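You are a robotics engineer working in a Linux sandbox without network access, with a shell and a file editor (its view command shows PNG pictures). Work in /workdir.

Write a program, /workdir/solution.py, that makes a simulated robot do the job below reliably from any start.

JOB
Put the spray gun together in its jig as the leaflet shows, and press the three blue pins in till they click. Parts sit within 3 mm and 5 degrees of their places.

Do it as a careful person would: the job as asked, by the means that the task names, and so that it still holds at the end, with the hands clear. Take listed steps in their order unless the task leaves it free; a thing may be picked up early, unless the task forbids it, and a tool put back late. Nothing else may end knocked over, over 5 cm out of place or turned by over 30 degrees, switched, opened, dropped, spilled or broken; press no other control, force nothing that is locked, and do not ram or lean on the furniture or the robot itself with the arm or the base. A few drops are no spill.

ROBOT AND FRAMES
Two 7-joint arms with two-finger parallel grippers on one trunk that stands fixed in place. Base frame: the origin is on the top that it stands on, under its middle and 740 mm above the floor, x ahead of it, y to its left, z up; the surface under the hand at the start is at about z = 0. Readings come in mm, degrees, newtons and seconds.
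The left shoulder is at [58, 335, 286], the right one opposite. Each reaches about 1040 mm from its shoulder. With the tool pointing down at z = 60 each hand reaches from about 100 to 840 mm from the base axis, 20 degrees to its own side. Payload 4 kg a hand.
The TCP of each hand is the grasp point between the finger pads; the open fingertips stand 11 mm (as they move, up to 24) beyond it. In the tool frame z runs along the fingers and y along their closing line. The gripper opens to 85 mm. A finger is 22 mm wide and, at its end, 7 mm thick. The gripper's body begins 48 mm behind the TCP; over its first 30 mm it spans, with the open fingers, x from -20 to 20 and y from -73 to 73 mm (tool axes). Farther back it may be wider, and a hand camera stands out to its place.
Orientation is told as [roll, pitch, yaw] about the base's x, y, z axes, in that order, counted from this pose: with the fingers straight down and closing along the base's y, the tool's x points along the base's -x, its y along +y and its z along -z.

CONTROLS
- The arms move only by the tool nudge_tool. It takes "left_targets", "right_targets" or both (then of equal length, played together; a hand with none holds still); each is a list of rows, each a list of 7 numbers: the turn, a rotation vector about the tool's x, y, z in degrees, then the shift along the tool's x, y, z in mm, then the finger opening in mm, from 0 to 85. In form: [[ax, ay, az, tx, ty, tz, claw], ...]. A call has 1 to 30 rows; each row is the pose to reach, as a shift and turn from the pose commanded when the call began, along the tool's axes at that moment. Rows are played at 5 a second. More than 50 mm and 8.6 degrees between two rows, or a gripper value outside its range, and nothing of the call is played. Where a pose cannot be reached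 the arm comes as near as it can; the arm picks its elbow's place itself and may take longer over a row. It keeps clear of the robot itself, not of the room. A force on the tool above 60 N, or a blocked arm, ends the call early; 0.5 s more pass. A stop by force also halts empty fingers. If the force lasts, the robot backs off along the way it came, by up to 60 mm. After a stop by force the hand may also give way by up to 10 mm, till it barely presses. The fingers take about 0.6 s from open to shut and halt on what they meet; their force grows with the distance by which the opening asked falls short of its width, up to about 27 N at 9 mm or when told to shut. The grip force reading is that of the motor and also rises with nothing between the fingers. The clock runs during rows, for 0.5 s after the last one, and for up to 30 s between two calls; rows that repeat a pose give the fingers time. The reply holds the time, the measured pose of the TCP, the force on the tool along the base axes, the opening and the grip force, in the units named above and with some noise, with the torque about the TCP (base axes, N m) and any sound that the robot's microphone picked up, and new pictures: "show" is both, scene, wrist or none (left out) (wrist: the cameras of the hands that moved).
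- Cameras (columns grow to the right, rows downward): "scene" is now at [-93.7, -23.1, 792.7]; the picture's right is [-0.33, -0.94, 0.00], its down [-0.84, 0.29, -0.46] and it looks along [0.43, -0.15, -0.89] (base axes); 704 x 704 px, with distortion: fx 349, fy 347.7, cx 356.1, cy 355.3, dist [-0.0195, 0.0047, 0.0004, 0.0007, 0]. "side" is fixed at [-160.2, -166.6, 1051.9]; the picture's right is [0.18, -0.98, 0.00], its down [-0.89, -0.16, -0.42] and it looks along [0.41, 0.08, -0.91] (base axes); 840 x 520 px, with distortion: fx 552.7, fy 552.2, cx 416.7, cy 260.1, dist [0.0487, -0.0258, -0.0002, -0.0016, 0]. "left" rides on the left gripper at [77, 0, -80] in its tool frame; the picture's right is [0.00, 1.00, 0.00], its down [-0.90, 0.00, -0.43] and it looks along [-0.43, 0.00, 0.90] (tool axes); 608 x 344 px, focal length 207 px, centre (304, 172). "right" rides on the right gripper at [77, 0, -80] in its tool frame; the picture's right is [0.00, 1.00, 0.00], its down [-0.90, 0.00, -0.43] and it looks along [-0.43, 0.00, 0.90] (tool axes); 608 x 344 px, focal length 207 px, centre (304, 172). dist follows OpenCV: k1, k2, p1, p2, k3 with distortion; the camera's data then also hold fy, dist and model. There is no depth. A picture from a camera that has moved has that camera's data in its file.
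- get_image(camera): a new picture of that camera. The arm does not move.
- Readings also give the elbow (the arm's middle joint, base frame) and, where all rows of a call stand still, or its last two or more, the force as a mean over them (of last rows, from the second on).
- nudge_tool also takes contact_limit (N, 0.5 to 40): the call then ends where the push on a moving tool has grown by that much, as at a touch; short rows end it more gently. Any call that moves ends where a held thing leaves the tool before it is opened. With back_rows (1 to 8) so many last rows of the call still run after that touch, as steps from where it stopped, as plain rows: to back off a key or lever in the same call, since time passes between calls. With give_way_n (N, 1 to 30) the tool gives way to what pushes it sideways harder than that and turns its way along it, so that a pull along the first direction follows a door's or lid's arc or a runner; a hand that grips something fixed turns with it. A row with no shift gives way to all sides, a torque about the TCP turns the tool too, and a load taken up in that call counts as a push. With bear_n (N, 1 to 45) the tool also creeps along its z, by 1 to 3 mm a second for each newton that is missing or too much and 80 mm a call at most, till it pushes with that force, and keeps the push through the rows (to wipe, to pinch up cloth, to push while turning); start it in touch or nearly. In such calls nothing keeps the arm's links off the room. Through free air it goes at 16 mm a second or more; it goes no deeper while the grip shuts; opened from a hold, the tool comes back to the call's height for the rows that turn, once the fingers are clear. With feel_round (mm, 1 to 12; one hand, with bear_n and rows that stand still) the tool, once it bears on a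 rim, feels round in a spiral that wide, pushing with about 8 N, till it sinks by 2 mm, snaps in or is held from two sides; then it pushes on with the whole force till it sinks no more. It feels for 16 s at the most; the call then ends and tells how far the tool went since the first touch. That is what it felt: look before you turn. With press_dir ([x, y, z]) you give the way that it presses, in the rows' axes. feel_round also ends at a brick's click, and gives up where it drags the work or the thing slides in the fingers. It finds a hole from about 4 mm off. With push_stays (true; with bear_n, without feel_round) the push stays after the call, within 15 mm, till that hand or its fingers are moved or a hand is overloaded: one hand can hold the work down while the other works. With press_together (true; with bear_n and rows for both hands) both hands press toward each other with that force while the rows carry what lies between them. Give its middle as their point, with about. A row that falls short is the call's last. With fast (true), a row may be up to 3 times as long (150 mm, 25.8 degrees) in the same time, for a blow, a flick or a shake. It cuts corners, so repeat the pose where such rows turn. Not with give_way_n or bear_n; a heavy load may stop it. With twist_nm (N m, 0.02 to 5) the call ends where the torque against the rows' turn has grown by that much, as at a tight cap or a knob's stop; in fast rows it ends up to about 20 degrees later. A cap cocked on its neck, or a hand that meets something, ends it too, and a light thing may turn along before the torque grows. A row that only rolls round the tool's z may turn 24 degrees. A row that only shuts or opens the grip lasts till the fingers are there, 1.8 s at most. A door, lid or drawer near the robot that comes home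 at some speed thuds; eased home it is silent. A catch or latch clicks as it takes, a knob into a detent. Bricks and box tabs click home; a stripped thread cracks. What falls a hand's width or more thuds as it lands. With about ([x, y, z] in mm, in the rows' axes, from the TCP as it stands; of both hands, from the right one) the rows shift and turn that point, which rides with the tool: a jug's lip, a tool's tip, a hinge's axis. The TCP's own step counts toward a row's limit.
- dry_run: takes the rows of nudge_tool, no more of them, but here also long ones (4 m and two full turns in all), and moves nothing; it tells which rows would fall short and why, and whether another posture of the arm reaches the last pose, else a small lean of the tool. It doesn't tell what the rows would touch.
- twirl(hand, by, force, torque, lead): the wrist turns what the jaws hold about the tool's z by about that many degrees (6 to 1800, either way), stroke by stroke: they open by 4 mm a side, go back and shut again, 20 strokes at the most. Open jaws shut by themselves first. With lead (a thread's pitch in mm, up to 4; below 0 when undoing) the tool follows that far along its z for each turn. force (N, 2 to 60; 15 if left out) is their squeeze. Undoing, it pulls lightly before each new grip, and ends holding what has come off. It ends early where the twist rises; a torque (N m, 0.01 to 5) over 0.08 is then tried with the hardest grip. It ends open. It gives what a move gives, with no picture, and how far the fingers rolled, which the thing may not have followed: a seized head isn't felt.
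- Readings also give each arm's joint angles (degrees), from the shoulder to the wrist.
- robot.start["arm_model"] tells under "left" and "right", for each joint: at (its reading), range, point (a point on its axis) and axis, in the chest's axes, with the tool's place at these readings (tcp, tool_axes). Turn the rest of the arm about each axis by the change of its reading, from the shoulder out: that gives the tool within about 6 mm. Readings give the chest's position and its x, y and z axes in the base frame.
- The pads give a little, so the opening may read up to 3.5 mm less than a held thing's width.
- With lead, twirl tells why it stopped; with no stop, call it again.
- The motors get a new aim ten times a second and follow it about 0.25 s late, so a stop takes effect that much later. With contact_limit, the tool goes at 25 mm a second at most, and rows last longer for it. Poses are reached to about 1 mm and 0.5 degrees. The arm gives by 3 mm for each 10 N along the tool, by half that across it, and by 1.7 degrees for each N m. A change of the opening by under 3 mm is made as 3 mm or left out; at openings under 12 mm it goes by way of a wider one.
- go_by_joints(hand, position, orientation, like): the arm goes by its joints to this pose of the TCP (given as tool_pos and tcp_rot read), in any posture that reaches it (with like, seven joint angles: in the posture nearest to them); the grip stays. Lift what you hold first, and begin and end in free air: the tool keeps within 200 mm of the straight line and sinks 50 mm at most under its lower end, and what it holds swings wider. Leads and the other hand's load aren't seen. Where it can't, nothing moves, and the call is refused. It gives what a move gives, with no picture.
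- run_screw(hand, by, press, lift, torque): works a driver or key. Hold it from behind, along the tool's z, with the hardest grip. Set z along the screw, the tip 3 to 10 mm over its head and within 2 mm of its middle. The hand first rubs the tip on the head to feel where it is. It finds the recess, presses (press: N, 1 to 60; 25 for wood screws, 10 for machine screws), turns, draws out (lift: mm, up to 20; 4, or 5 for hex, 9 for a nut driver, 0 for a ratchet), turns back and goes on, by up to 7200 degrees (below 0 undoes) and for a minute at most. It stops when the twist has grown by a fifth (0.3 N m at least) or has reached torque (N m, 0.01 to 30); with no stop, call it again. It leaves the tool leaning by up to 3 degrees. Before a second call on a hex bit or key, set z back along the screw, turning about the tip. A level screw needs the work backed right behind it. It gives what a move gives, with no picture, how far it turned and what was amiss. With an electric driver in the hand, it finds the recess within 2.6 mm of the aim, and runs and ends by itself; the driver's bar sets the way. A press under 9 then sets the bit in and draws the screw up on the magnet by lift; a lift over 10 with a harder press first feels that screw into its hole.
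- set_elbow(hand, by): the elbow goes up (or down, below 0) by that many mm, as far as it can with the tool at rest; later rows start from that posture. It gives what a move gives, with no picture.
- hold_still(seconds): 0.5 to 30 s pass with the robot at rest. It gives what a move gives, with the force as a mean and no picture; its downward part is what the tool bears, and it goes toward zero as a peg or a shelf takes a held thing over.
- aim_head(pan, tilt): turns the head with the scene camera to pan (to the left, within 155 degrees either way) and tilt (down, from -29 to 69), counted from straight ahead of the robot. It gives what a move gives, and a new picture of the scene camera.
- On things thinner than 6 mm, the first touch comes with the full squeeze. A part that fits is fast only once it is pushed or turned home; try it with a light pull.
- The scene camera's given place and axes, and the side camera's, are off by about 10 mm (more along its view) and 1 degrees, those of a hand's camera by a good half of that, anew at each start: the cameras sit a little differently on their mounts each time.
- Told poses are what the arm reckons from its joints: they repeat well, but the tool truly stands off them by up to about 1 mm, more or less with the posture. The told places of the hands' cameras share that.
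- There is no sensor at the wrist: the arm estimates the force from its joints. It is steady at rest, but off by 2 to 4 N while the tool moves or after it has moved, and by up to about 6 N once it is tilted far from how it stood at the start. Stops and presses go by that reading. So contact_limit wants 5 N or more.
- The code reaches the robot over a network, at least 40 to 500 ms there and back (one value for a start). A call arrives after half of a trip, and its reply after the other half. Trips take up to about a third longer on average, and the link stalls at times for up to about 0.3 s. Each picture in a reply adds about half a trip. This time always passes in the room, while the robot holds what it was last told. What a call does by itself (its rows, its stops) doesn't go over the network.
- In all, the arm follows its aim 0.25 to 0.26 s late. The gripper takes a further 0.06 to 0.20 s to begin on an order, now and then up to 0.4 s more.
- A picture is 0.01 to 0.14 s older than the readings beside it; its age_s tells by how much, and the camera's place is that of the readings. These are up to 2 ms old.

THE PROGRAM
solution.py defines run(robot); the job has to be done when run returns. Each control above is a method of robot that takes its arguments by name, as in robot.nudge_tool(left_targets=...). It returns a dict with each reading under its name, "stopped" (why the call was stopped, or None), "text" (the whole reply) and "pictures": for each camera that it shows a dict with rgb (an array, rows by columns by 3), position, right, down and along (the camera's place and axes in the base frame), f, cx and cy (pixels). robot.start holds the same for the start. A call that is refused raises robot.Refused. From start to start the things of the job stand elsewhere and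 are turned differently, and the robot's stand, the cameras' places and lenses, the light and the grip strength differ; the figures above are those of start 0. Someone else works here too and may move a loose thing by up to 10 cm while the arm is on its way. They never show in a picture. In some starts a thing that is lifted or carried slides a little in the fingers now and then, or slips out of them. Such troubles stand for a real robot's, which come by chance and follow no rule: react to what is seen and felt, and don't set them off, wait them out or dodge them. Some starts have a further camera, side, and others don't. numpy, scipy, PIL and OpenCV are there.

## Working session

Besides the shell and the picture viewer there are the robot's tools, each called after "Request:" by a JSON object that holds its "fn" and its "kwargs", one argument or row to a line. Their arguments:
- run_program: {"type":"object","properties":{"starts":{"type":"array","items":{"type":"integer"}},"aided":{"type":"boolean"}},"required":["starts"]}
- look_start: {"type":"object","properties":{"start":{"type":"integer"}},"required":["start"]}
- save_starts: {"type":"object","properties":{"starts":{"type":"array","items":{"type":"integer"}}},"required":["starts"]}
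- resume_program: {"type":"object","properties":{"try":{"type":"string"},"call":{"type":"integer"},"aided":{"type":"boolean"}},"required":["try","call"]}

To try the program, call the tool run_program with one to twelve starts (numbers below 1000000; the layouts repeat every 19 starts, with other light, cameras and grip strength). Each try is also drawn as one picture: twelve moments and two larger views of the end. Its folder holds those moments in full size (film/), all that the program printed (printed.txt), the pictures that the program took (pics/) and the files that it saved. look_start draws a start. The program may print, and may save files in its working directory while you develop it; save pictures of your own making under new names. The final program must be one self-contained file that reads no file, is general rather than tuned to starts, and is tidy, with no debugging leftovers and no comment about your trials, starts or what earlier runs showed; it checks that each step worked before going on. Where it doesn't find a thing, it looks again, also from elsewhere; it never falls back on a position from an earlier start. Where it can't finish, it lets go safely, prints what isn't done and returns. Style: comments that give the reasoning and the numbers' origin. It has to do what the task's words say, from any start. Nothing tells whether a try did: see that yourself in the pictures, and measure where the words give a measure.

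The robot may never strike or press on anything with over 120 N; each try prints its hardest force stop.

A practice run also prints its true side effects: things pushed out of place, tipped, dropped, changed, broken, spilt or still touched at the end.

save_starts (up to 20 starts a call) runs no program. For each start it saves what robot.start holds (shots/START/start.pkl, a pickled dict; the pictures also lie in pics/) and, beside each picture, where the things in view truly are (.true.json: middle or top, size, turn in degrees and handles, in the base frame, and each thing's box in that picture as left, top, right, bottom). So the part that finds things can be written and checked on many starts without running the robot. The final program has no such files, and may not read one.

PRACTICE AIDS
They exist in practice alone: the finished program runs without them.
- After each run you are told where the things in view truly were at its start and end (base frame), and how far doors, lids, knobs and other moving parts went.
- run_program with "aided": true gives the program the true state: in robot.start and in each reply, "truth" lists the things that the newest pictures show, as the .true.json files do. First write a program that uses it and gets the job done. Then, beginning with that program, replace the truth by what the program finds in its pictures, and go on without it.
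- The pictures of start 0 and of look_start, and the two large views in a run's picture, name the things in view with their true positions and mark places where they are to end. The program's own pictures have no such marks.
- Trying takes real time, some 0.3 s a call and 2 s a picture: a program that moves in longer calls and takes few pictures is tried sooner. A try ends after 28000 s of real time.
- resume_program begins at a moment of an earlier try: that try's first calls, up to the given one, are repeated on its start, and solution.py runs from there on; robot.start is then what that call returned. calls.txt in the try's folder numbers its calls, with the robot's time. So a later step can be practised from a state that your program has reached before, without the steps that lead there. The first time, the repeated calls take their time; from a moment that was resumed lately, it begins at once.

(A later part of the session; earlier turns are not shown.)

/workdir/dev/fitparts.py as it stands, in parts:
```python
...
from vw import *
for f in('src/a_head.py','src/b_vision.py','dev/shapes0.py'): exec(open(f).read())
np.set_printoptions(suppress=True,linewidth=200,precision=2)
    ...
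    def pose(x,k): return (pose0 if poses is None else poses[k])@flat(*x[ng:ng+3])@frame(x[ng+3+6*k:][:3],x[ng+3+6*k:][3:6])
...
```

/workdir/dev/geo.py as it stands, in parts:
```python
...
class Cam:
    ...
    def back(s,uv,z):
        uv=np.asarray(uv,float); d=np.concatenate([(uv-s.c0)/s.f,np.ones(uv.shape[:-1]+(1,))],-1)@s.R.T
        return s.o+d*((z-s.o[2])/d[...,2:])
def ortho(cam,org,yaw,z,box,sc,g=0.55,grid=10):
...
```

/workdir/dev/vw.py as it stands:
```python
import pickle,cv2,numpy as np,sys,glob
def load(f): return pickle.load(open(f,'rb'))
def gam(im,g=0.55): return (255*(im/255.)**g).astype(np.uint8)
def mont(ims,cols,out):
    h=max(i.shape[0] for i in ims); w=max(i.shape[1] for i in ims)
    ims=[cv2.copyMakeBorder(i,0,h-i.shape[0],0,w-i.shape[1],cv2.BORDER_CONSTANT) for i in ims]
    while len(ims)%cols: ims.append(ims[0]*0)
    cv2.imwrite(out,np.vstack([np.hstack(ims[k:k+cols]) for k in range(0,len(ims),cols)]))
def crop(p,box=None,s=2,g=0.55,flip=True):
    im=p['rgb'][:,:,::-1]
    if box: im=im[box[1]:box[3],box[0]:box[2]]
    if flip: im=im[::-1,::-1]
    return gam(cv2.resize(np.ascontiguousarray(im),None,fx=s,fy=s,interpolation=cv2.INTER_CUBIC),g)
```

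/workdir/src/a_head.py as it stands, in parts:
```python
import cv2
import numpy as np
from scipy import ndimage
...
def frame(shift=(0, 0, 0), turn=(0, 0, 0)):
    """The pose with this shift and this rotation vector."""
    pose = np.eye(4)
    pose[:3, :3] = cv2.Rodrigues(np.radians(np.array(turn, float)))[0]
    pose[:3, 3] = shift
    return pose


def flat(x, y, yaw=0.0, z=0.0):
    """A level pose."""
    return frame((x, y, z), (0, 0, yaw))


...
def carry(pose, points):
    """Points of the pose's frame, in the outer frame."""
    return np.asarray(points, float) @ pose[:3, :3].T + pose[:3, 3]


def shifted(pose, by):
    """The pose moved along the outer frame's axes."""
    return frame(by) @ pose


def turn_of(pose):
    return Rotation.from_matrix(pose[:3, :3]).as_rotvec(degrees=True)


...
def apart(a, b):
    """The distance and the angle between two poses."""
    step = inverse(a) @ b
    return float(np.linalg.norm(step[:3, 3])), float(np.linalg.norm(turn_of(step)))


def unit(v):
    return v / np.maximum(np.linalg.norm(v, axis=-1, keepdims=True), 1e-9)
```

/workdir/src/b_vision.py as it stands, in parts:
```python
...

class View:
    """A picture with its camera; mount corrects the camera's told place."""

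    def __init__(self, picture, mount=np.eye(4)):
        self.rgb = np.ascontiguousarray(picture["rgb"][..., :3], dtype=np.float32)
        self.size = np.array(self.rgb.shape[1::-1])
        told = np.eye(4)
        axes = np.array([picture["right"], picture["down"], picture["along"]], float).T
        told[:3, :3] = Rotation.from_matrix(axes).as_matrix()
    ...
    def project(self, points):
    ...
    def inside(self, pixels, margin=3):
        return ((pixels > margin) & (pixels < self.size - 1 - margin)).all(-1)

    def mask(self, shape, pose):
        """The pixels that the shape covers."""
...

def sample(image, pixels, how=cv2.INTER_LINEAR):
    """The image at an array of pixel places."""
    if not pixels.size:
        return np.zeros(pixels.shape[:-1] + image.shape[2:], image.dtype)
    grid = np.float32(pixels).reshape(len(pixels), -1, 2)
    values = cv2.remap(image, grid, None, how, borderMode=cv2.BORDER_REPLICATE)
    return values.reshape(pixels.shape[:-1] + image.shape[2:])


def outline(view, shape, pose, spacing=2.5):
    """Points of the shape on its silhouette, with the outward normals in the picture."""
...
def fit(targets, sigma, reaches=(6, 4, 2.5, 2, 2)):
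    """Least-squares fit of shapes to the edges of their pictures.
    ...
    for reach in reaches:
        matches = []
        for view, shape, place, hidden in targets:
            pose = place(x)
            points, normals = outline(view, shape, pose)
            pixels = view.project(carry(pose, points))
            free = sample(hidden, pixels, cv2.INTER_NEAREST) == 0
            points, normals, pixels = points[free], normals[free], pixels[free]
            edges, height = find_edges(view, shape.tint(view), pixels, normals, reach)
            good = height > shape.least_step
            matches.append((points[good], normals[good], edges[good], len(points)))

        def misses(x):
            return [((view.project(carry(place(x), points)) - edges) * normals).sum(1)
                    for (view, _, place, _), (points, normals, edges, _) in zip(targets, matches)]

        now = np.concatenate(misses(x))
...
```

View /workdir/tmp/a.png

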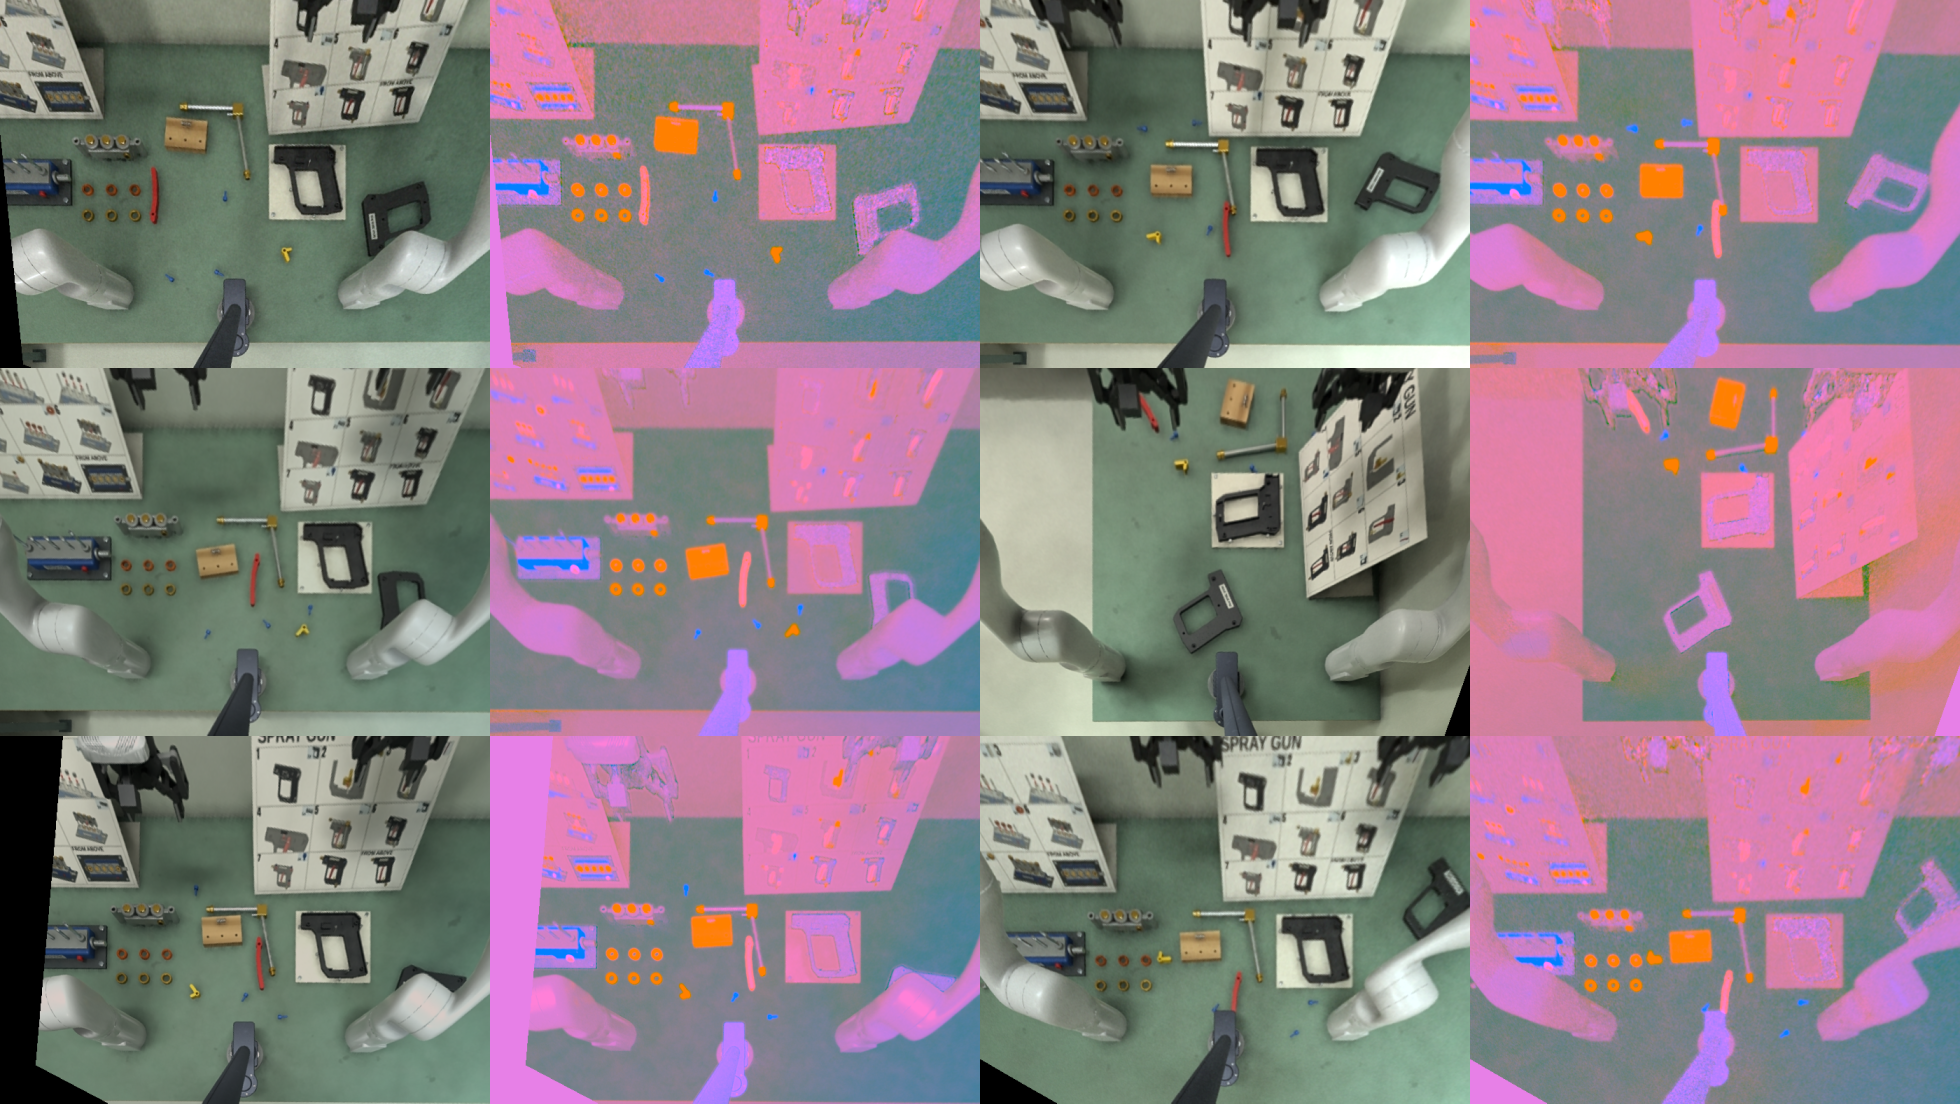

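```bash
cd /workdir; cat > src/c_parts.py <<'E'


# ----------------------------------------------------------------------------
# The kit.  Sizes are measured from hand-camera pictures of the parts.  Each part's
# frame is parallel to the gun's when it is in place: the muzzle points along -x,
# the grip hangs along -y, z = 0 is the bench and the origin the jig's middle.
# ----------------------------------------------------------------------------


class Shape:
    """A union of convex pieces, each given by its corners, and of flat faces.

    colour names its class of pixels; rgb @ tint falls by least_step or more at its edge.
    """

    def __init__(self, pieces, colour=None, tint=None, least_step=8, faces=()):
        self.pieces, self.faces = pieces, faces
        self.colour, self.least_step = colour, least_step
        self.tint = None if tint is None else np.float32(tint)
        self.corners = np.vstack(pieces)


def lift(xy, z):
    return np.c_[xy, np.full(len(xy), z)]


def circle(x, y, radius):
    angles = np.arange(20) * np.pi / 10
    return np.c_[x + radius * np.cos(angles), y + radius * np.sin(angles)]


def bar(a, b, radius, z0, z1):
    """An upright bar with round ends at a and b."""
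    rim = np.vstack([circle(*a, radius), circle(*b, radius)])
    return np.vstack([lift(rim, z0), lift(rim, z1)])


def box(xs, ys, zs):
    return np.array([(x, y, z) for x in xs for y in ys for z in zs], float)


def rod(x, y, heading, profile):
    """A level turned piece from (x, y, 0) on; profile holds (distance, radius)."""
    rings = [np.c_[np.full(20, along), circle(0, 0, radius)] for along, radius in profile]
    return carry(flat(x, y, heading), np.vstack(rings))


def slab(polygons, profile, *look):
    """A plate with windows; profile holds (inset of the edge, z)."""
    def inset(corners, by):
        normals = unit(np.roll(corners, -1, 0) - corners)[:, ::-1] * [-1, 1]
        mitre = normals + np.roll(normals, 1, 0)
        return corners + by * mitre / (mitre * normals).sum(1)[:, None]

    faces = [[lift(inset(p, by), z) for p in polygons] for by, z in profile]
    walls = [np.array([face[j][i] for face in faces for i in (k - 1, k)])
             for j, p in enumerate(polygons) for k in range(len(p))]
    return Shape(walls, *look, faces=faces)


OUTLINE = np.array([(-92.9, 89.0), (-92.5, 47.5), (-62.6, 45.1), (-51.9, 32.2), (-34.2, -67.1),
                    (-15.6, -91.5), (51.9, -91.5), (95.1, -82.3), (71.4, 30.4), (75.0, 75.1),
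                    (59.0, 91.2)])
WINDOW = np.array([(-39.2, 28.3), (26.8, 28.3), (46.5, -67.6), (-22.2, -67.6)])
CATCH_POST, TRIGGER_POST = (35.2, -79.0), (1.2, 42.4)
PIN_HOLES = [(-72.9, 58.1), (63.2, 63.3), (79.1, -67.0)]
FLOOR, RIM, TOP = 10.0, 20.0, 34.0  # the shell's floor and rim; the tops of posts and cover

PLATE = Shape([box((-106.7, 106.7), (-102.7, 102.7), (0, 6))], "white", (1, 0, 0), 20)
SHELL = slab([OUTLINE, WINDOW], [(2.5, 6), (0, 8.5), (0, RIM)], "dark", (-1, -1, -1), 60)
COVER = slab([OUTLINE, WINDOW], [(0, 0), (0, 11.5), (2.5, 14)], "dark", (1, -1.5, 1), 6)
LABEL = Shape([box((-50.7, 20.6), (64.7, 81.3), (14,))], "white", (1, 1, 1), 60)
CATCH = Shape([bar((0, 0), (0, 0), 7.1, 0, 19), bar((0, 0), (-4.6, 26), 4.5, 0.5, 18.5),
               bar((0, 0), (-17, 0), 4, 0.5, 18.5)], "yellow", (1, 0, -1), 20)
BLADE = [(0, 14), (0, 0), (-4, -37.5), (-2.2, -81.4), (2.7, -119.2)]
TRIGGER = Shape([bar((0, 0), (0, 0), 8.5, 0, 19)]
                + [bar(a, b, 6, 0, 19) for a, b in zip(BLADE, BLADE[1:])], "red", (1, -1, 0), 20)
# The valve's origin is the middle of its brass block, a pin's the top of its head.
TUBES = [(-137.9, 8.5, 180.0), (25.8, -164.35, -80.2)]
VALVE = Shape([box((-13.5, 13.5), (-14.7, 14.7), (-9.4, 9.4))]
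              + [rod(*end, profile) for end in TUBES for profile in
                 ([(0, 8.4), (1, 9.35), (7.4, 9.35), (8.4, 8.4)],
                  [(8.4, 7.1), (18.4, 7.1), (19.4, 6.1)])], "brass", (1, 0, -1), 20)
PIPES = Shape([rod(*end, [(-length, 6), (0, 6)]) for end, length in zip(TUBES, (125, 152))])
PIN = Shape([rod(0, 0, 0, [(0, 4.35), (1.4, 5.75), (9, 5.75)]),
             rod(0, 0, 0, [(5, 2.4), (25, 2.4), (26.8, 1.2)])], "blue", (-1, 0, 1), 15)
BLOCK = Shape([box((-54.75, 54.75), (-37.75, 37.75), (0, 20))], "wood", (1, -0.75, 0), 12)
SPRING = Shape([rod(0, 0, 0, [(-12.5, 5.5), (12.5, 5.5)])])
E
sed -i 's/shape.tint(view)/shape.tint/' src/b_vision.py
cat > dev/env.py <<'E'
import sys,glob,json,time; sys.path.insert(0,'dev')
from vw import *
for _f in sorted(glob.glob('src/*.py')): exec(compile(open(_f).read(),_f,'exec'))
np.set_printoptions(suppress=True,linewidth=220,precision=2)
_b=load('tmp/bundle.pkl'); M0=frame(_b['mean'][:3],_b['mean'][3:])
D3='runs/003_start0/';D5='runs/005_start0/'
def draw(view,items,s=4,pad=12,g=.6,whole=False):
    pts=[view.project(carry(p,outline(view,sh,p,1.5)[0])) for sh,p in items]; A=np.vstack(pts)
    if not len(A): return np.zeros((10,10,3),np.uint8)
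    lo=np.maximum(A.min(0)-pad,0).astype(int); hi=np.minimum(A.max(0)+pad,view.size).astype(int)
    if whole: lo,hi=np.array([0,0]),view.size
    im=gam(cv2.resize(np.uint8(np.clip(view.rgb[lo[1]:hi[1],lo[0]:hi[0],::-1],0,255)),None,fx=s,fy=s,interpolation=cv2.INTER_CUBIC),g)
    for P,c in zip(pts,[(255,0,255),(0,255,255),(255,255,0),(0,255,0),(0,0,255)]*3):
        for u in (P-lo+.5)*s-.5: cv2.circle(im,(int(round(u[0])),int(round(u[1]))),1 if s>3.5 else 0,c,-1)
    return im
def true_pose(t):
    n=t['name']; c=t['centre']; P=flat(c[0],c[1],t['yaw'])
    off={'safety catch':(7.4,-12.7,0,0),'trigger':(1.2,52,0,0),'gun valve':(60.4,84.7,0,9.5),'push pin':(-13.4,0,0,6),'trigger spring':(0,0,0,25.5)}.get(n,(0,0,0,0))
    return P@flat(*off)
NAMES={'safety catch':CATCH,'trigger':TRIGGER,'gun valve':VALVE,'push pin':PIN,'gun cover':COVER,'gun shell':SHELL,'parts block':BLOCK}
E
cat > /tmp/v.py <<'E'
exec(open('dev/env.py').read())
def gains(v):
    X,Y=np.meshgrid(np.arange(100,520,8.),np.arange(-300,300,8.)); P=np.c_[X.ravel(),Y.ravel(),0*X.ravel()]
    p=v.project(P); ok=v.inside(p)&((P-v.pose[:3,3])@v.pose[:3,2]>0); col=sample(cv2.blur(v.rgb,(5,5)),p[ok]); g=np.log(col[:,1]+3)-np.log(col[:,[0,2]]+3).mean(1)
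    col=col[g>0.12]; return np.array([100,120,100])/np.median(col,0)
st={}
def add(v,g,things,tag):
    L=np.log(v.rgb*g+6); F=np.dstack([L[...,0]-L[...,1]+.172,L[...,2]-L[...,1]+.172,(v.rgb*g).mean(2)])
    for t in things:
        if t['name'] not in NAMES: continue
        sh=NAMES[t['name']]; P=true_pose(t)
        if ((P[:3,3]-v.pose[:3,3])@v.pose[:3,2])<50: continue
        x,n,s=fit([(v,sh,lambda x:P@flat(*x),v.hidden)],[15,15,2],(8,6,4,2))
        if n[0]<12 or s[0]<(.3 if sh is COVER else .7): continue
        m=cv2.erode(v.mask(sh,P@flat(*x)),np.ones((2,2),np.uint8))>0
        st.setdefault((t['name'],tag),[]).append(F[m][::max(1,m.sum()//100)])
for n in range(19):
    s=load(f'shots/{n}/start.pkl')
    for c in('scene','right','left'):
        v=View(s['pictures'][c]); add(v,gains(v),json.load(open(f'shots/{n}/pics/000_{c}.true.json'))['things'],c=='scene')
g=gains(View(load('shots/0/start.pkl')['pictures']['right'])); T=json.load(open('shots/0/pics/000_scene.true.json'))['things']
for f in glob.glob(D3+'[cs]*.pkl')+glob.glob(D5+'[tvp]*.pkl')+glob.glob(D5+'spr*.pkl'): add(View(load(f),M0),g,T,2)
for k in sorted(st):
    A=np.vstack(st[k]); print(k,len(st[k]),*[np.percentile(A[:,j],[5,25,50,75,95]).round(2 if j<2 else 0) for j in range(3)])
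E
python3 /tmp/v.py
```

```text
('gun cover', False) 12 [-0.05  0.07  0.1   0.12  0.15] [0.02 0.11 0.13 0.15 0.18] [ 22.  44.  50.  56. 108.]
('gun cover', True) 13 [-0.03  0.06  0.1   0.12  0.15] [0.03 0.09 0.12 0.14 0.16] [ 33.  42.  49.  78. 194.]
('gun cover', 2) 4 [0.02 0.1  0.11 0.12 0.13] [0.04 0.12 0.15 0.16 0.18] [ 26.  37.  55.  68. 165.]
('gun shell', False) 24 [0.1  0.13 0.14 0.16 0.19] [0.04 0.11 0.13 0.15 0.18] [24. 44. 55. 73. 98.]
('gun shell', True) 19 [0.1  0.13 0.15 0.16 0.19] [0.01 0.08 0.12 0.14 0.17] [ 22.  41.  48.  54. 101.]
('gun shell', 2) 31 [0.11 0.13 0.14 0.15 0.18] [0.01 0.09 0.13 0.15 0.17] [15. 31. 44. 57. 82.]
('gun valve', False) 8 [0.12 0.23 0.32 0.38 0.4 ] [-1.   -0.74 -0.59 -0.33 -0.  ] [ 50.  73. 103. 138. 216.]
('gun valve', True) 10 [0.1  0.22 0.29 0.36 0.4 ] [-0.95 -0.72 -0.5  -0.3  -0.04] [ 46.  69.  91. 103. 159.]
('gun valve', 2) 6 [0.15 0.29 0.35 0.37 0.39] [-0.98 -0.86 -0.78 -0.58  0.06] [ 48.  70.  87. 103. 188.]
('parts block', False) 20 [0.19 0.32 0.34 0.36 0.39] [-0.26 -0.2  -0.16 -0.12 -0.05] [ 83. 132. 147. 158. 170.]
('parts block', True) 2 [0.1  0.32 0.36 0.38 0.41] [-0.29 -0.23 -0.22 -0.16 -0.02] [ 70. 112. 129. 144. 153.]
('parts block', 2) 15 [0.27 0.33 0.34 0.36 0.39] [-0.3  -0.25 -0.21 -0.16 -0.07] [ 70.  96. 128. 151. 176.]
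('push pin', False) 34 [-0.44 -0.3  -0.21 -0.13 -0.04] [0.22 0.45 0.55 0.62 0.69] [ 43.  70.  85.  98. 120.]
('push pin', True) 14 [-0.37 -0.26 -0.19 -0.14 -0.09] [0.26 0.41 0.5  0.57 0.63] [ 54.  73.  85.  97. 119.]
('push pin', 2) 20 [-0.46 -0.38 -0.29 -0.18 -0.07] [0.34 0.56 0.63 0.69 0.73] [ 33.  65.  89. 108. 138.]
('safety catch', False) 5 [0.2  0.26 0.32 0.35 0.42] [-2.14 -1.15 -0.78 -0.57 -0.35] [ 46.  66. 130. 155. 173.]
('safety catch', True) 18 [0.17 0.25 0.29 0.32 0.39] [-2.1  -0.96 -0.73 -0.55 -0.33] [ 51.  79. 127. 155. 168.]
('safety catch', 2) 12 [0.19 0.26 0.28 0.31 0.34] [-1.6  -1.24 -1.02 -0.7  -0.41] [ 35.  50.  73. 120. 168.]
('trigger', False) 11 [0.2  0.7  1.02 1.2  1.46] [-0.11 -0.    0.06  0.11  0.14] [ 30.  44.  91. 115. 152.]
('trigger', True) 16 [0.46 0.89 1.04 1.18 1.35] [-0.05  0.03  0.06  0.08  0.12] [ 47.  83.  92.  98. 109.]
('trigger', 2) 14 [0.51 0.99 1.09 1.2  1.35] [-0.1  -0.05  0.01  0.07  0.13] [ 33.  43.  56.  97. 130.]
```

```bash
cd /workdir; cat runs/005_start0/pics/$(ls runs/005_start0/pics | grep right.json | tail -1); echo; python3 - <<'E'
exec(open('dev/env.py').read())
from geo import *
fs=sorted(glob.glob(D3+'sh[0-6]_*')); b=load('tmp/bundle.pkl')
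ims=[]
for f in [D3+'shell_00.pkl']:
    ims.append(ortho(Cam(load(f),b['corr'][f]),b['O'],b['yaw'],20,(-100,102,-100,100),5,.45,20))
ims2=[crop(load(f),(104,0,504,225),1.5,.45) for f in sorted(glob.glob(D5+'stand*'))]
print(len(ims2))
a=ims[0]; c=np.vstack(ims2[:3]); mont([a,c],2,'tmp/a.png')
E
```

```text
{"position": [437.9, -0.0, 231.6], "right": [-0.0018, -1.0, 0.0009], "down": [-0.5676, 0.0018, 0.8233], "along": [-0.8233, 0.001, -0.5676], "f": 206.8, "cx": 304.0, "cy": 172.0, "age_s": 0.039}
2
```

View /workdir/tmp/a.png

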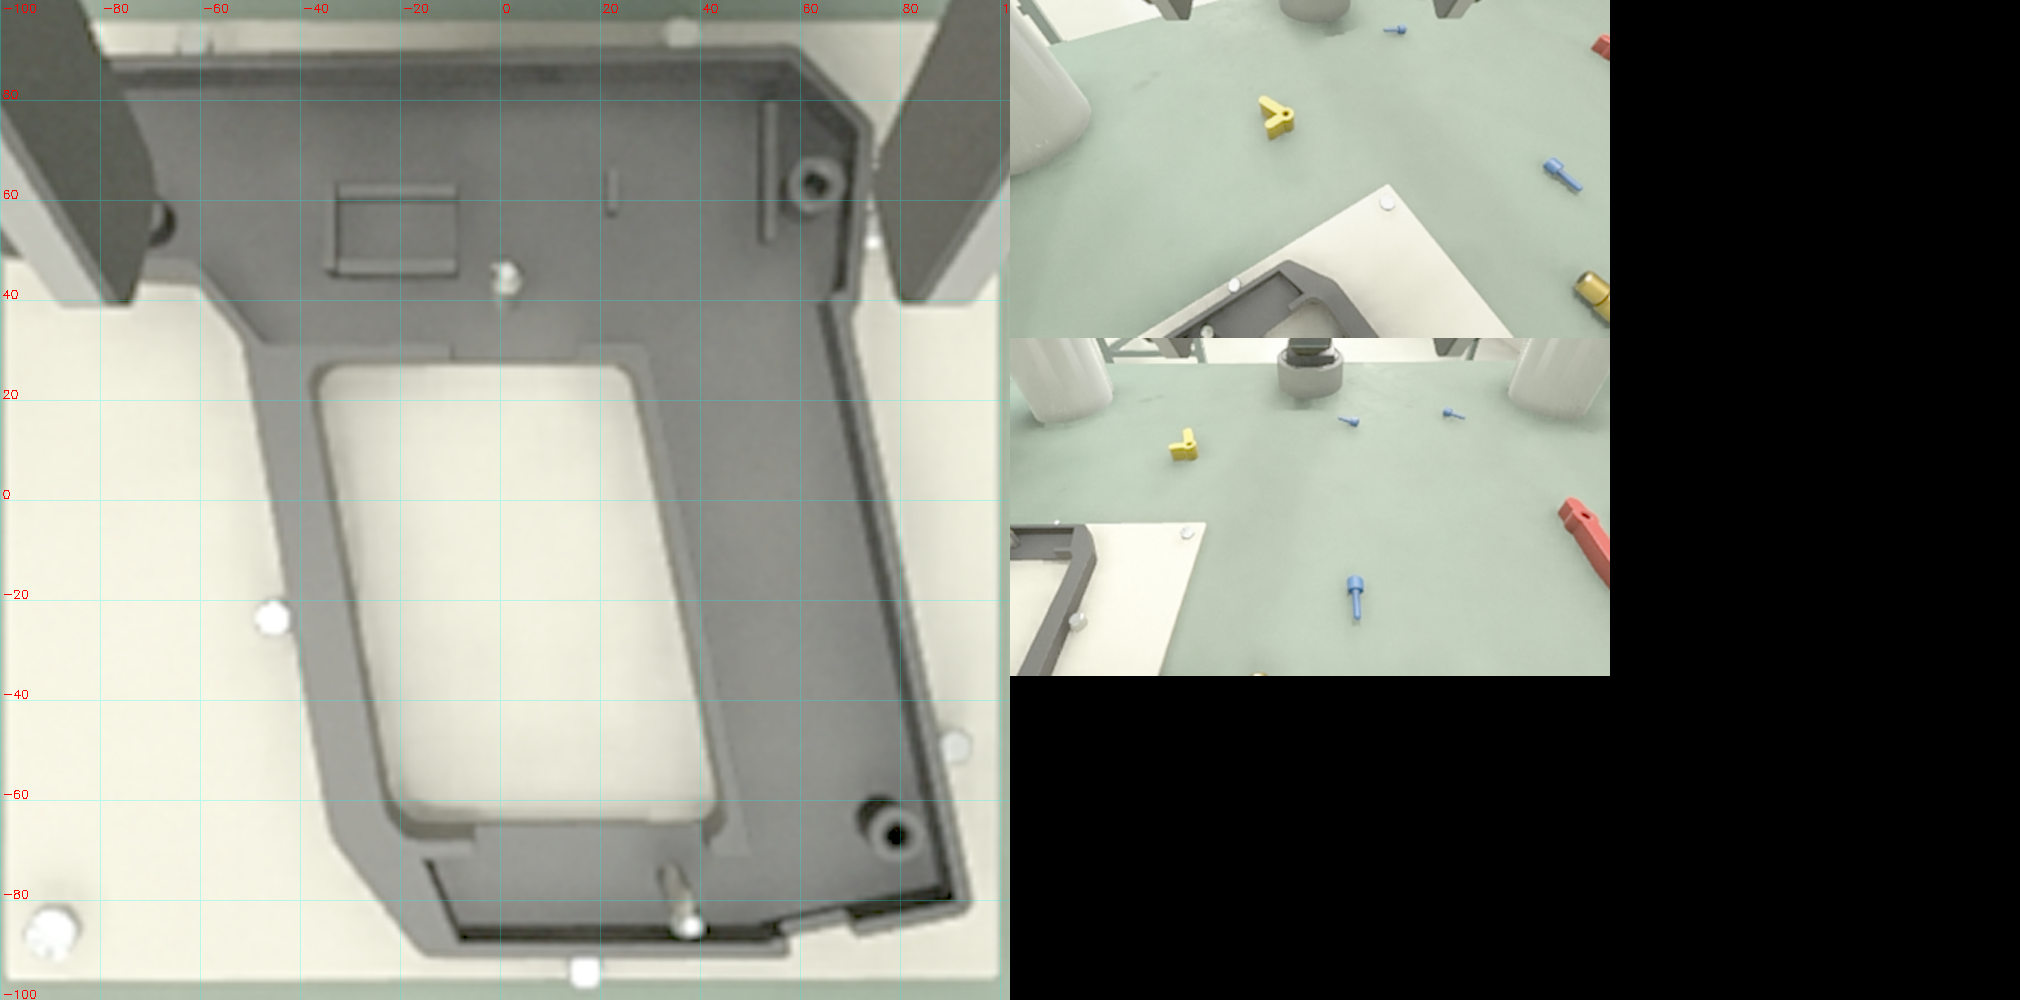

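```bash
cd /workdir; python3 - <<'E'
s=open('src/b_vision.py').read()
a=s.index('class View:'); b=s.index('def sample(')
new='''class Camera:
    """A pinhole with OpenCV's distortion; size is the picture's (columns, rows)."""

    def __init__(self, pose, f, centre, size, dist=None):
        self.pose, self.f, self.centre, self.size, self.dist = pose, f, centre, size, dist
        self.eye = pose[:3, 3]

    def depth(self, points):
        return (points - self.eye) @ self.pose[:3, 2]

    def project(self, points):
        local = (points - self.eye) @ self.pose[:3, :3]
        p = local[..., :2] / np.maximum(local[..., 2:], 1.0)
        if self.dist is not None:
            k1, k2, p1, p2, k3 = self.dist
            p = np.clip(p, -1.6, 1.6)  # outside the picture the polynomial folds back
            x, y = p[..., 0], p[..., 1]
            r2 = x * x + y * y
            k = 1 + r2 * (k1 + r2 * (k2 + r2 * k3))
            p = np.stack([x * k + 2 * p1 * x * y + p2 * (r2 + 2 * x * x),
                          y * k + 2 * p2 * x * y + p1 * (r2 + 2 * y * y)], -1)
        return np.clip(p * self.f + self.centre, -2e4, 2e4)

    def on_plane(self, pixels, z):
        """Where these pixels' rays meet the level z; far away for rays that miss it."""
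        p = (np.asarray(pixels, float) - self.centre) / self.f
        if self.dist is not None:
            p = cv2.undistortPoints(p.reshape(-1, 1, 2), np.eye(3),
                                    np.array(self.dist)).reshape(p.shape)
        rays = p @ self.pose[:3, :2].T + self.pose[:3, 2]
        return self.eye + rays * (z - self.eye[2]) / np.minimum(rays[..., 2:], -1e-3)

    def inside(self, pixels, margin=3):
        return ((pixels > margin) & (pixels < self.size - 1 - margin)).all(-1)

    def mask(self, shape, pose):
        """The pixels that the shape covers."""
        covered = np.zeros(self.size[::-1], np.uint8)
        for piece in shape.pieces:
            corners = carry(pose, piece)
            if self.depth(corners).max() > 0:
                corners = np.int32(np.round(self.project(corners) * 16))
                cv2.fillConvexPoly(covered, cv2.convexHull(corners), 1, shift=4)
        for rings in shape.faces:
            rings = [np.int32(np.round(self.project(carry(pose, r)) * 16)) for r in rings]
            cv2.fillPoly(covered, rings, 1, shift=4)
        return covered


class View(Camera):
    """A picture with its camera.  mount corrects the told place, gains the colour cast."""

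    def __init__(self, picture, mount=np.eye(4), gains=1.0):
        self.rgb = np.float32(picture["rgb"][..., :3] * gains)
        told = np.eye(4)
        axes = np.array([picture["right"], picture["down"], picture["along"]], float).T
        told[:3, :3] = Rotation.from_matrix(axes).as_matrix()
        told[:3, 3] = picture["position"]
        # The told centre counts from the picture's corner, OpenCV's from a pixel's middle.
        super().__init__(told @ mount, np.array([picture["f"], picture.get("fy") or picture["f"]]),
                         np.array([picture["cx"], picture["cy"]]) - 0.5,
                         np.array(self.rgb.shape[1::-1]), picture.get("dist"))
        self.hidden = np.zeros(self.rgb.shape[:2], np.uint8)  # where the robot is in the way

    @functools.cached_property
    def colours(self):
        """The classes of pixels.  Logs of ratios don't change in a shadow; 0 is the bench."""
        rgb = cv2.GaussianBlur(self.rgb, (0, 0), 0.6)
        log = np.log(rgb + 6) - np.log(BENCH_RGB + 6)
        red, blue, light = log[..., 0] - log[..., 1], log[..., 2] - log[..., 1], rgb.mean(2)
        return {name: np.float32(pixels) for name, pixels in {
            "bench": (abs(red) < 0.08) & (abs(blue) < 0.15) & (red + blue < 0.13) & (light > 25),
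            "red": (red > 0.55) & (blue > -0.2),
            "blue": blue - red > 0.4,
            "yellow": (red < 0.5) & (blue < -0.38),
            "wood": (red > 0.24) & (red < 0.5) & (blue > -0.38) & (blue < -0.05),
            "dark": (light < 95) & (red + blue > 0.12) & (abs(red - blue) < 0.2),
            "white": (light > 110) & (red > 0.08) & (red < 0.25) & (abs(blue) < 0.15),
        }.items()}

    def seen(self, points):
        """The pixels of these points, and which of them are in open view."""
        pixels = self.project(points)
        free = sample(self.hidden, pixels, cv2.INTER_NEAREST) == 0
        return pixels, free & self.inside(pixels) & (self.depth(points) > 0)


def colour_gains(picture):
    """The factors that turn this camera's green of the bench into BENCH_RGB."""
    view = View(picture)
    ahead = box(np.arange(100, 600, 8), np.arange(-300, 300, 8), (0,))
    pixels, seen = view.seen(ahead)
    rgb = sample(cv2.blur(view.rgb, (5, 5)), pixels[seen]) + 3
    green = np.log(rgb[:, 1]) - np.log(rgb[:, ::2]).mean(1)
    return BENCH_RGB / (np.median(rgb[green >= min(0.12, np.quantile(green, 0.8))], 0) - 3)


'''
s=s[:a]+'BENCH_RGB = np.array([100.0, 120.0, 100.0])\n\n\n'+new+s[b:]
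s=s.replace('''# ----------------------------------------------------------------------------


BENCH''','''# ----------------------------------------------------------------------------

BENCH''')
s+='''

def search(view, shape, rest, backdrop="bench", near=None, radius=0):
    """Where the shape may lie as in the pose rest, by its colour: (score, pose), best first.

    Round each blob of the colour, the picture is redrawn as if the camera looked straight
    down, so that the shape's image only shifts as it moves, and matched in every heading.
    The score is the share of the image that has the colour, less the share that has not,
    less half the share of a narrow ring round it that isn't the backdrop.
    """
    corners = carry(rest, shape.corners)
    middle = (corners.min(0) + corners.max(0)) / 2
    extent = np.linalg.norm((corners - middle)[:, :2], axis=1).max()
    colour = view.colours[shape.colour] * (1 - view.hidden)
    _, _, stats, centres = cv2.connectedComponentsWithStats(np.uint8(colour))
    finds = []
    for area, spot in zip(stats[1:, 4], view.on_plane(centres[1:], middle[2])):
        height, far = view.eye[2] - spot[2], np.linalg.norm(spot - view.eye)
        area *= (view.depth(spot) / view.f[0]) ** 2 * view.depth(spot) / height
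        if not 0.1 < area / shape.area < 6 or far > min(3 * height, 1400):
            continue
        if near is not None and np.linalg.norm(spot[:2] - near[:2]) > radius + extent:
            continue
        cell = (extent + 10 * far / height) / 30
        plan = Camera(frame(view.eye, (180, 0, 0)), height / cell,
                      65 - (spot - view.eye)[:2] * [1, -1] / cell, np.array([131, 131]))
        pixels, seen = view.seen(plan.on_plane(np.dstack(np.mgrid[:131, :131][::-1]), spot[2]))
        own = np.float32(seen * (2 * sample(colour, pixels) - 1))
        foreign = np.float32(seen * (1 - sample(view.colours[backdrop], pixels)))
        best = []
        for yaw in range(0, 360, 8):
            pose = flat(*spot[:2], yaw) @ frame(-middle * [1, 1, 0]) @ rest
            image = np.float32(plan.mask(shape, pose)[30:101, 30:101])
            inner, outer = (cv2.dilate(image, np.ones((k, k))) for k in (5, 9))
            ring = outer - inner
            score = (cv2.matchTemplate(own, image / image.sum(), cv2.TM_CCORR)
                     - cv2.matchTemplate(foreign, ring / ring.sum(), cv2.TM_CCORR) / 2)
            _, top, _, (column, row) = cv2.minMaxLoc(score)
            best.append((top, shifted(pose, ((column - 30) * cell, (30 - row) * cell, 0))))
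        finds.append(max(best, key=lambda find: find[0]))
    return sorted(finds, key=lambda find: -find[0])
'''
open('src/b_vision.py','w').write(s)
s=open('src/a_head.py').read()
s=s.replace('import cv2\n','import functools\n\nimport cv2\n',1); open('src/a_head.py','w').write(s)
s=open('src/c_parts.py').read()
s=s.replace('"brass"','"yellow"')
s=s.replace('''        self.corners = np.vstack(pieces)
''','''        self.corners = np.vstack(pieces)

    @functools.cached_property
    def area(self):
        """Seen from above, in square mm."""
        above = Camera(frame((0, 0, 1e4), (180, 0, 0)), 1e4, 250, np.array([500, 500]))
        return float(above.mask(self, np.eye(4)).sum())
''')
open('src/c_parts.py','w').write(s)
E
cat > dev/t_search.py <<'E'
exec(open('dev/env.py').read())
REST={'gun valve':9.5,'push pin':6}
for n in range(19):
    s=load(f'shots/{n}/start.pkl'); p=s['pictures']['scene']; v=View(p,gains=colour_gains(p)); T=json.load(open(f'shots/{n}/pics/000_scene.true.json'))['things']; out=[]; t0=time.time()
    for name,sh in NAMES.items():
        F=search(v,sh,flat(0,0,0,REST.get(name,0)),'white' if sh is SHELL else 'bench'); tr=[true_pose(t) for t in T if t['name']==name]; c=sh.corners.mean(0)
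        o=[]
        for sc,P in F[:len(tr)+1]:
            d=[np.linalg.norm((carry(P,c)-carry(Q,c))[:2]) for Q in tr] or [999]; k=np.argmin(d)
            o.append(f'{sc:.2f}'+(f'/{apart(P,tr[k])[1]:.0f}' if d[k]<35 else '*'))
        out.append(name.split()[-1][:3]+' '+' '.join(o))
    print(n,' | '.join(out),f'{time.time()-t0:.1f}s')
E
python3 dev/t_search.py
```

```text
0 cat 0.75/3 0.30* | tri 0.74* -0.54* | val -0.03/3 -0.17/3 | pin 0.75/2 0.70/2 0.60/5 0.50* | cov 0.41* 0.31* | she 0.54/6 0.54* | blo 0.86* 7.9s
1 cat 0.70/4 0.17* | tri 0.66/1 -0.76* | val -0.05/2 -0.12/2 | pin 0.48/1 0.48* 0.46/0 0.32/4 | cov 0.37* 0.20* | she 0.46* 0.41* | blo 0.77/180 7.7s
2 cat 0.55/4 0.13* | tri 0.49/2 -0.99* | val -0.09/2 -0.15/2 | pin 0.45/4 0.43* 0.37/1 0.12/2 | cov 0.60* 0.40* | she 0.72* 0.41/2 | blo 0.72/179 7.5s
3 cat 0.67/1 0.07* | tri 0.67/0 -0.67* | val -0.23/4 -0.26/4 | pin 0.59/7 0.50* 0.47/2 0.21/1 | cov 0.42* 0.20* | she 0.54/2 0.33* | blo 0.83/180 8.3s
4 cat 0.64/4 0.21* | tri 0.48/3 -1.27* | val -0.17/2 -0.27/2 | pin 0.50* 0.47/0 0.43/7 0.15/5 | cov 0.62* 0.49* | she 0.72* 0.48* | blo 0.75* 5.8s
5 cat 0.67/4 0.18* | tri 0.45/2 -1.06* | val -0.07/2 -0.16* | pin 0.51/7 0.46* 0.35/1 0.25/3 | cov 0.61* 0.38* | she 0.73* 0.53* | blo 0.75/0 7.8s
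6 cat 0.66/3 0.25* | tri 0.52/3 -0.62* | val 0.06/1 -0.15/1 | pin 0.57/2 0.48/0 0.47* 0.29/7 | cov 0.60* 0.42* | she 0.70* 0.44/2 | blo 0.71/2 8.1s
7 cat 0.70/1 0.25* | tri 0.72/1 -0.95* | val -0.09* -0.11/2 | pin 0.54/5 0.48* 0.38/8 -0.08/7 | cov 0.59* 0.40* | she 0.75* 0.54/6 | blo 0.86/178 6.0s
8 cat 0.38* 0.23/8 | tri 0.66/1 0.00* | val 0.17/2 0.10* | pin 0.71/2 0.61/3 0.60/2 0.00* | cov 0.41* 0.16/0 | she 0.47/2 0.28* | blo 0.81/1 7.9s
9 cat 0.39/3 -0.03* | tri 0.56/1 -0.96* | val -0.37/2 -0.42/2 | pin 0.40* 0.40* 0.32/7 0.30/1 | cov 0.60* 0.54* | she 0.70* 0.55* | blo 0.68/177 8.0s
10 cat 0.76/1 0.35* | tri 0.66/2 -0.76* | val -0.10/4 -0.14* | pin 0.69/1 0.66/2 0.52* 0.43/1 | cov 0.56* 0.43* | she 0.77* 0.55/6 | blo 0.78* 8.0s
11 cat 0.56/1 0.11* | tri 0.47/3 -1.00* | val -0.35/0 -0.35* | pin 0.48* 0.29/3 0.16/1 -0.38* | cov 0.61* 0.43* | she 0.73* 0.50/2 | blo 0.78* 8.2s
12 cat 0.41/10 0.29* | tri 0.05* -1.29* | val -0.23/4 -0.25/4 | pin -0.01/38 -0.17/11 | cov 0.50/5 0.42* | she 0.43/4 0.42* | blo 0.69/1 5.4s
13 cat 0.67/3 0.32* | tri 0.68/0 -1.18* | val -0.11/2 -0.13/2 | pin 0.63/1 0.57/1 0.52/3 0.50* | cov 0.64* 0.40* | she 0.74* 0.44/2 | blo 0.75/179 8.4s
14 cat 0.67/0 0.13* | tri 0.48/4 -1.01* | val -0.19/2 -0.22/2 | pin 0.56/1 0.49/4 0.48* 0.29/2 | cov 0.58* 0.42* | she 0.80* 0.46/2 | blo 0.74/3 8.2s
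15 cat 0.71/0 0.14* | tri 0.58/1 -0.64* | val -0.23* -0.24/1 | pin 0.66/2 0.64/1 0.59/3 0.05* | cov 0.43* 0.35* | she 0.44* 0.42/2 | blo 0.72/2 8.3s
16 cat 0.76/1 0.30* | tri 0.51/3 -0.97* | val -0.22/2 -0.22/2 | pin 0.60/1 0.57/3 0.38* 0.36/0 | cov 0.44* 0.26* | she 0.49* 0.44/2 | blo 0.77/177 7.8s
17 cat 0.62/5 0.18* | tri 0.64/1 -0.95* | val -0.10/2 -0.16/2 | pin 0.52/1 0.45* 0.42/3 0.41/2 | cov 0.42* 0.41* | she 0.62* 0.46/2 | blo 0.76/1 8.4s
18 cat 0.64/4 0.06* | tri 0.16* -1.03* | val -0.27* -0.30* | pin 0.47* 0.37/3 0.26/6 0.08/5 | cov 0.63* 0.38* | she 0.73* 0.45* | blo 0.80/177 6.9s
```

```bash
cd /workdir; cat > src/d_body.py <<'E'


# ----------------------------------------------------------------------------
# The robot's body: the gripper's shape, and the arm's kinematics.
# ----------------------------------------------------------------------------

LENS = frame((77, 0, -80), (0, -25.5, 0))  # the hand camera's place; it looks along this z
# Balls (x, y, z, radius) round the stand's foot, its bracket and its pole, which leans back.
STAND = np.array([(0, 0, 20, 45), (35, 0, 75, 34)]
                 + [(-0.25 * z, 0, 70 + z, 45) for z in range(0, 560, 40)], float)


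def tip_beyond(opening):
    """How far the fingertips stand beyond the TCP: from 11 mm open to 24 mm shut."""
    return 24 - 13 * (max(opening, 0) / 85) ** 2.3


def fingers(opening):
    """The pads (22 x 7 x 37.5 mm) and the links behind them, in the tool frame."""
    half, tip = max(opening, 0) / 2, tip_beyond(opening)
    pieces = []
    for side in (1, -1):
        pieces.append(box((-11, 11), side * (half + np.array([0, 7])), (tip - 37.5, tip)))
        pieces.append(np.vstack([
            box((-14, 14), side * (half + np.array([0, 15])), (tip - 37.5,)),
            box((-20, 20), side * np.array([0, min(half + 52, 73)]), (-78,)),
            box((-20, 20), side * np.array([half / 2, min(half + 45, 73)]), (-48,))]))
    return Shape(pieces)


@functools.lru_cache
def hand_points(opening):
    """Points on the skin of the fingers, the gripper's body and the camera, in the tool frame."""
    def cage(xs, ys, zs, step):
        axes = [np.linspace(a, b, int(abs(b - a) / step) + 2) for a, b in (xs, ys, zs)]
        return box(*axes)

    half, tip = opening / 2, tip_beyond(opening)
    points = [cage((45, 95), (-50, 50), (-110, -70), 22), cage((-32, 32), (-32, 32), (-85, -85), 22)]
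    for side in (1, -1):
        points.append(cage((-11, 11), side * (half + np.array([0, 7])), (tip, tip), 4))
        points.append(cage((-11, 11), side * (half + np.array([0, 7])), (tip - 30, tip - 10), 12))
        points.append(cage((-14, 14), [side * (half + 15)] * 2, [tip - 37.5] * 2, 15))
        points.append(cage((-20, 20), (0, side * min(half + 48, 73)), (-78, -48), 31))
    return np.unique(np.vstack(points), axis=0)


def balls_shape(balls):
    """Rows of (x, y, z, radius) as a Shape."""
    rays = box(*[(-1, 0, 1)] * 3)
    return Shape([ball[:3] + ball[3] * unit(rays) for ball in balls])


class Chain:
    """An arm as a ball joint, an elbow and a ball joint; good to about 10 mm.

    Its seven joints turn about z, y, z, y, z, y, z; the signs are those of arm_model's axes.
    """

    SIGNS = {"left": [-1, 1, 1, 1, 1, 1, 1], "right": [1, 1, -1, 1, -1, 1, -1]}
    SWIVELS = np.radians(np.arange(-80, 81, 10))  # of the elbow, from its highest place

    def __init__(self, start, side):
        model = start["arm_model"][side]
        points = np.array(model["point"] + [model["tcp"]]) + start["chest position"]
        self.shoulder = np.array([*points[0, :2], points[1, 2]])
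        self.links = np.linalg.norm(np.diff(points[1::2], axis=0), axis=1)
        self.low, self.high = np.array(model["range"]).T
        self.signs = np.array(self.SIGNS[side])
        self.column = np.array([(*self.shoulder[:2], z, 52) for z in range(20, 300, 45)])

    def forward(self, joints):
        """For rows of joint angles: the tool's poses, and balls round the moving links."""
        angles = np.atleast_2d(joints) * self.signs
        upper = Rotation.from_euler("ZYZ", angles[:, :3], degrees=True)
        lower = upper * Rotation.from_euler("Y", angles[:, 3:4], degrees=True)
        hand = lower * Rotation.from_euler("ZYZ", angles[:, 4:] + [0, 0, 180], degrees=True)
        at, balls = np.tile(self.shoulder, (len(angles), 1)), []
        # Balls stand so far along each link; the last 110 mm are the gripper's.
        for link, length, spots, radius in zip(
                (upper, lower, hand), self.links,
                (np.arange(0, 1, 0.125), np.arange(0, 1, 0.15), np.arange(0, 0.65, 0.16)),
                (52, 48, 42)):
            step = link.apply(UP) * length
            balls += [np.c_[at + share * step, np.full(len(at), radius)] for share in spots]
            at = at + step
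        poses = np.tile(np.eye(4), (len(at), 1, 1))
        poses[:, :3, :3], poses[:, :3, 3] = hand.as_matrix(), at
        return poses, np.stack(balls, 1)

    def postures(self, pose):
        """The joint angles that give this pose, for each swivel; none if it is too far."""
        upper, lower, hand = self.links
        span = pose[:3, 3] - hand * pose[:3, 2] - self.shoulder
        length = np.linalg.norm(span)
        bend = (length ** 2 - upper ** 2 - lower ** 2) / (2 * upper * lower)
        if abs(bend) >= 1:
            return np.zeros((0, 7))
        along = span / length
        above = unit(UP - along * along[2])
        foot = (upper ** 2 - lower ** 2 + length ** 2) / (2 * length)
        elbows = foot * along + np.sqrt(upper ** 2 - foot ** 2) * (
            np.outer(np.cos(self.SWIVELS), above)
            + np.outer(np.sin(self.SWIVELS), np.cross(along, above)))
        hinge = unit(np.cross(elbows, span))
        first, second = (np.stack([np.cross(hinge, z), hinge, z], 2)
                         for z in (unit(elbows), unit(span - elbows)))

        def euler(m):
            return [np.arctan2(m[:, 1, 2], m[:, 0, 2]), np.arccos(np.clip(m[:, 2, 2], -1, 1)),
                    np.arctan2(m[:, 2, 1], -m[:, 2, 0])]

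        wrist = second.transpose(0, 2, 1) @ (pose[:3, :3] * [-1, -1, 1])
        angles = [*euler(first), np.full(len(elbows), np.arccos(bend)), *euler(wrist)]
        return np.degrees(angles).T * self.signs

    def body(self, joints):
        """Balls round the whole arm, with its gripper and camera."""
        (pose,), (balls,) = self.forward(joints)
        hand = np.array([(0, 35, -60, 45), (0, -35, -60, 45), (0, 35, -10, 35), (0, -35, -10, 35),
                         (65, 25, -95, 40), (65, -25, -95, 40)], float)
        return np.vstack([self.column, balls, np.c_[carry(pose, hand[:, :3]), hand[:, 3]]])
E
cat > /tmp/v.py <<'E'
exec(open('dev/env.py').read())
ims=[]
for n in (0,12,15,18):
    s=load(f'shots/{n}/start.pkl'); p=s['pictures']['scene']; v=View(p,gains=colour_gains(p))
    B=[STAND]
    for h in('left','right'):
        c=Chain(s,h); q=np.array(s[h+'_joint angles']); B.append(c.body(q)); T=c.forward(q)[0][0]; Q=c.postures(T)
        print(n,h,T[:3,3]-s[h+'_tool_pos'],turn_of(T@DOWN),np.abs(Q-q).max(1).min().round(1),np.abs(c.forward(Q)[0]-T).max().round(4))
    m=v.mask(balls_shape(np.vstack(B)+[0,0,0,8]),np.eye(4))
    im=np.uint8(np.clip(v.rgb[...,::-1],0,255)); cs,_=cv2.findContours(m,cv2.RETR_LIST,cv2.CHAIN_APPROX_NONE); im=cv2.drawContours(im.copy(),cs,-1,(255,0,255),1)
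    k=np.zeros_like(im)+60
    for name,col in dict(bench=(0,120,0),red=(0,0,255),blue=(255,80,0),yellow=(0,255,255),wood=(40,120,200),dark=(0,0,0),white=(255,255,255)).items(): k[v.colours[name]>.5]=col
    ims+=[im[120:620],k[120:620]]
mont([cv2.resize(i,None,fx=.7,fy=.7,interpolation=cv2.INTER_AREA) for i in ims],4,'tmp/a.png'); print(len(hand_points(30)))
E
python3 /tmp/v.py
```

```text
0 left [ 9.18  0.55 -3.98] [-0.01  0.07  0.04] 2.2 0.0
0 right [11.27  0.87 -3.7 ] [ 0.22  0.   -0.01] 2.4 0.0
12 left [ 7.34 -1.62 -2.08] [ 0.01  0.   -0.14] 9.8 0.0
12 right [ 5.29 -0.19 -2.4 ] [0.02 0.01 0.  ] 3.4 0.0
15 left [ 8.97 -0.86 -3.6 ] [ 0.01  0.02 -0.08] 3.0 0.0
15 right [14.17  1.71 -7.48] [ 0.06 -0.1  -0.12] 3.4 0.0
18 left [ 3.75 -1.18 -2.11] [-0.    0.1  -0.03] 0.1 0.0
18 right [ -2.57 -13.18  -8.74] [ 0.04 -0.08 -0.04] 157.0 0.0
214
```

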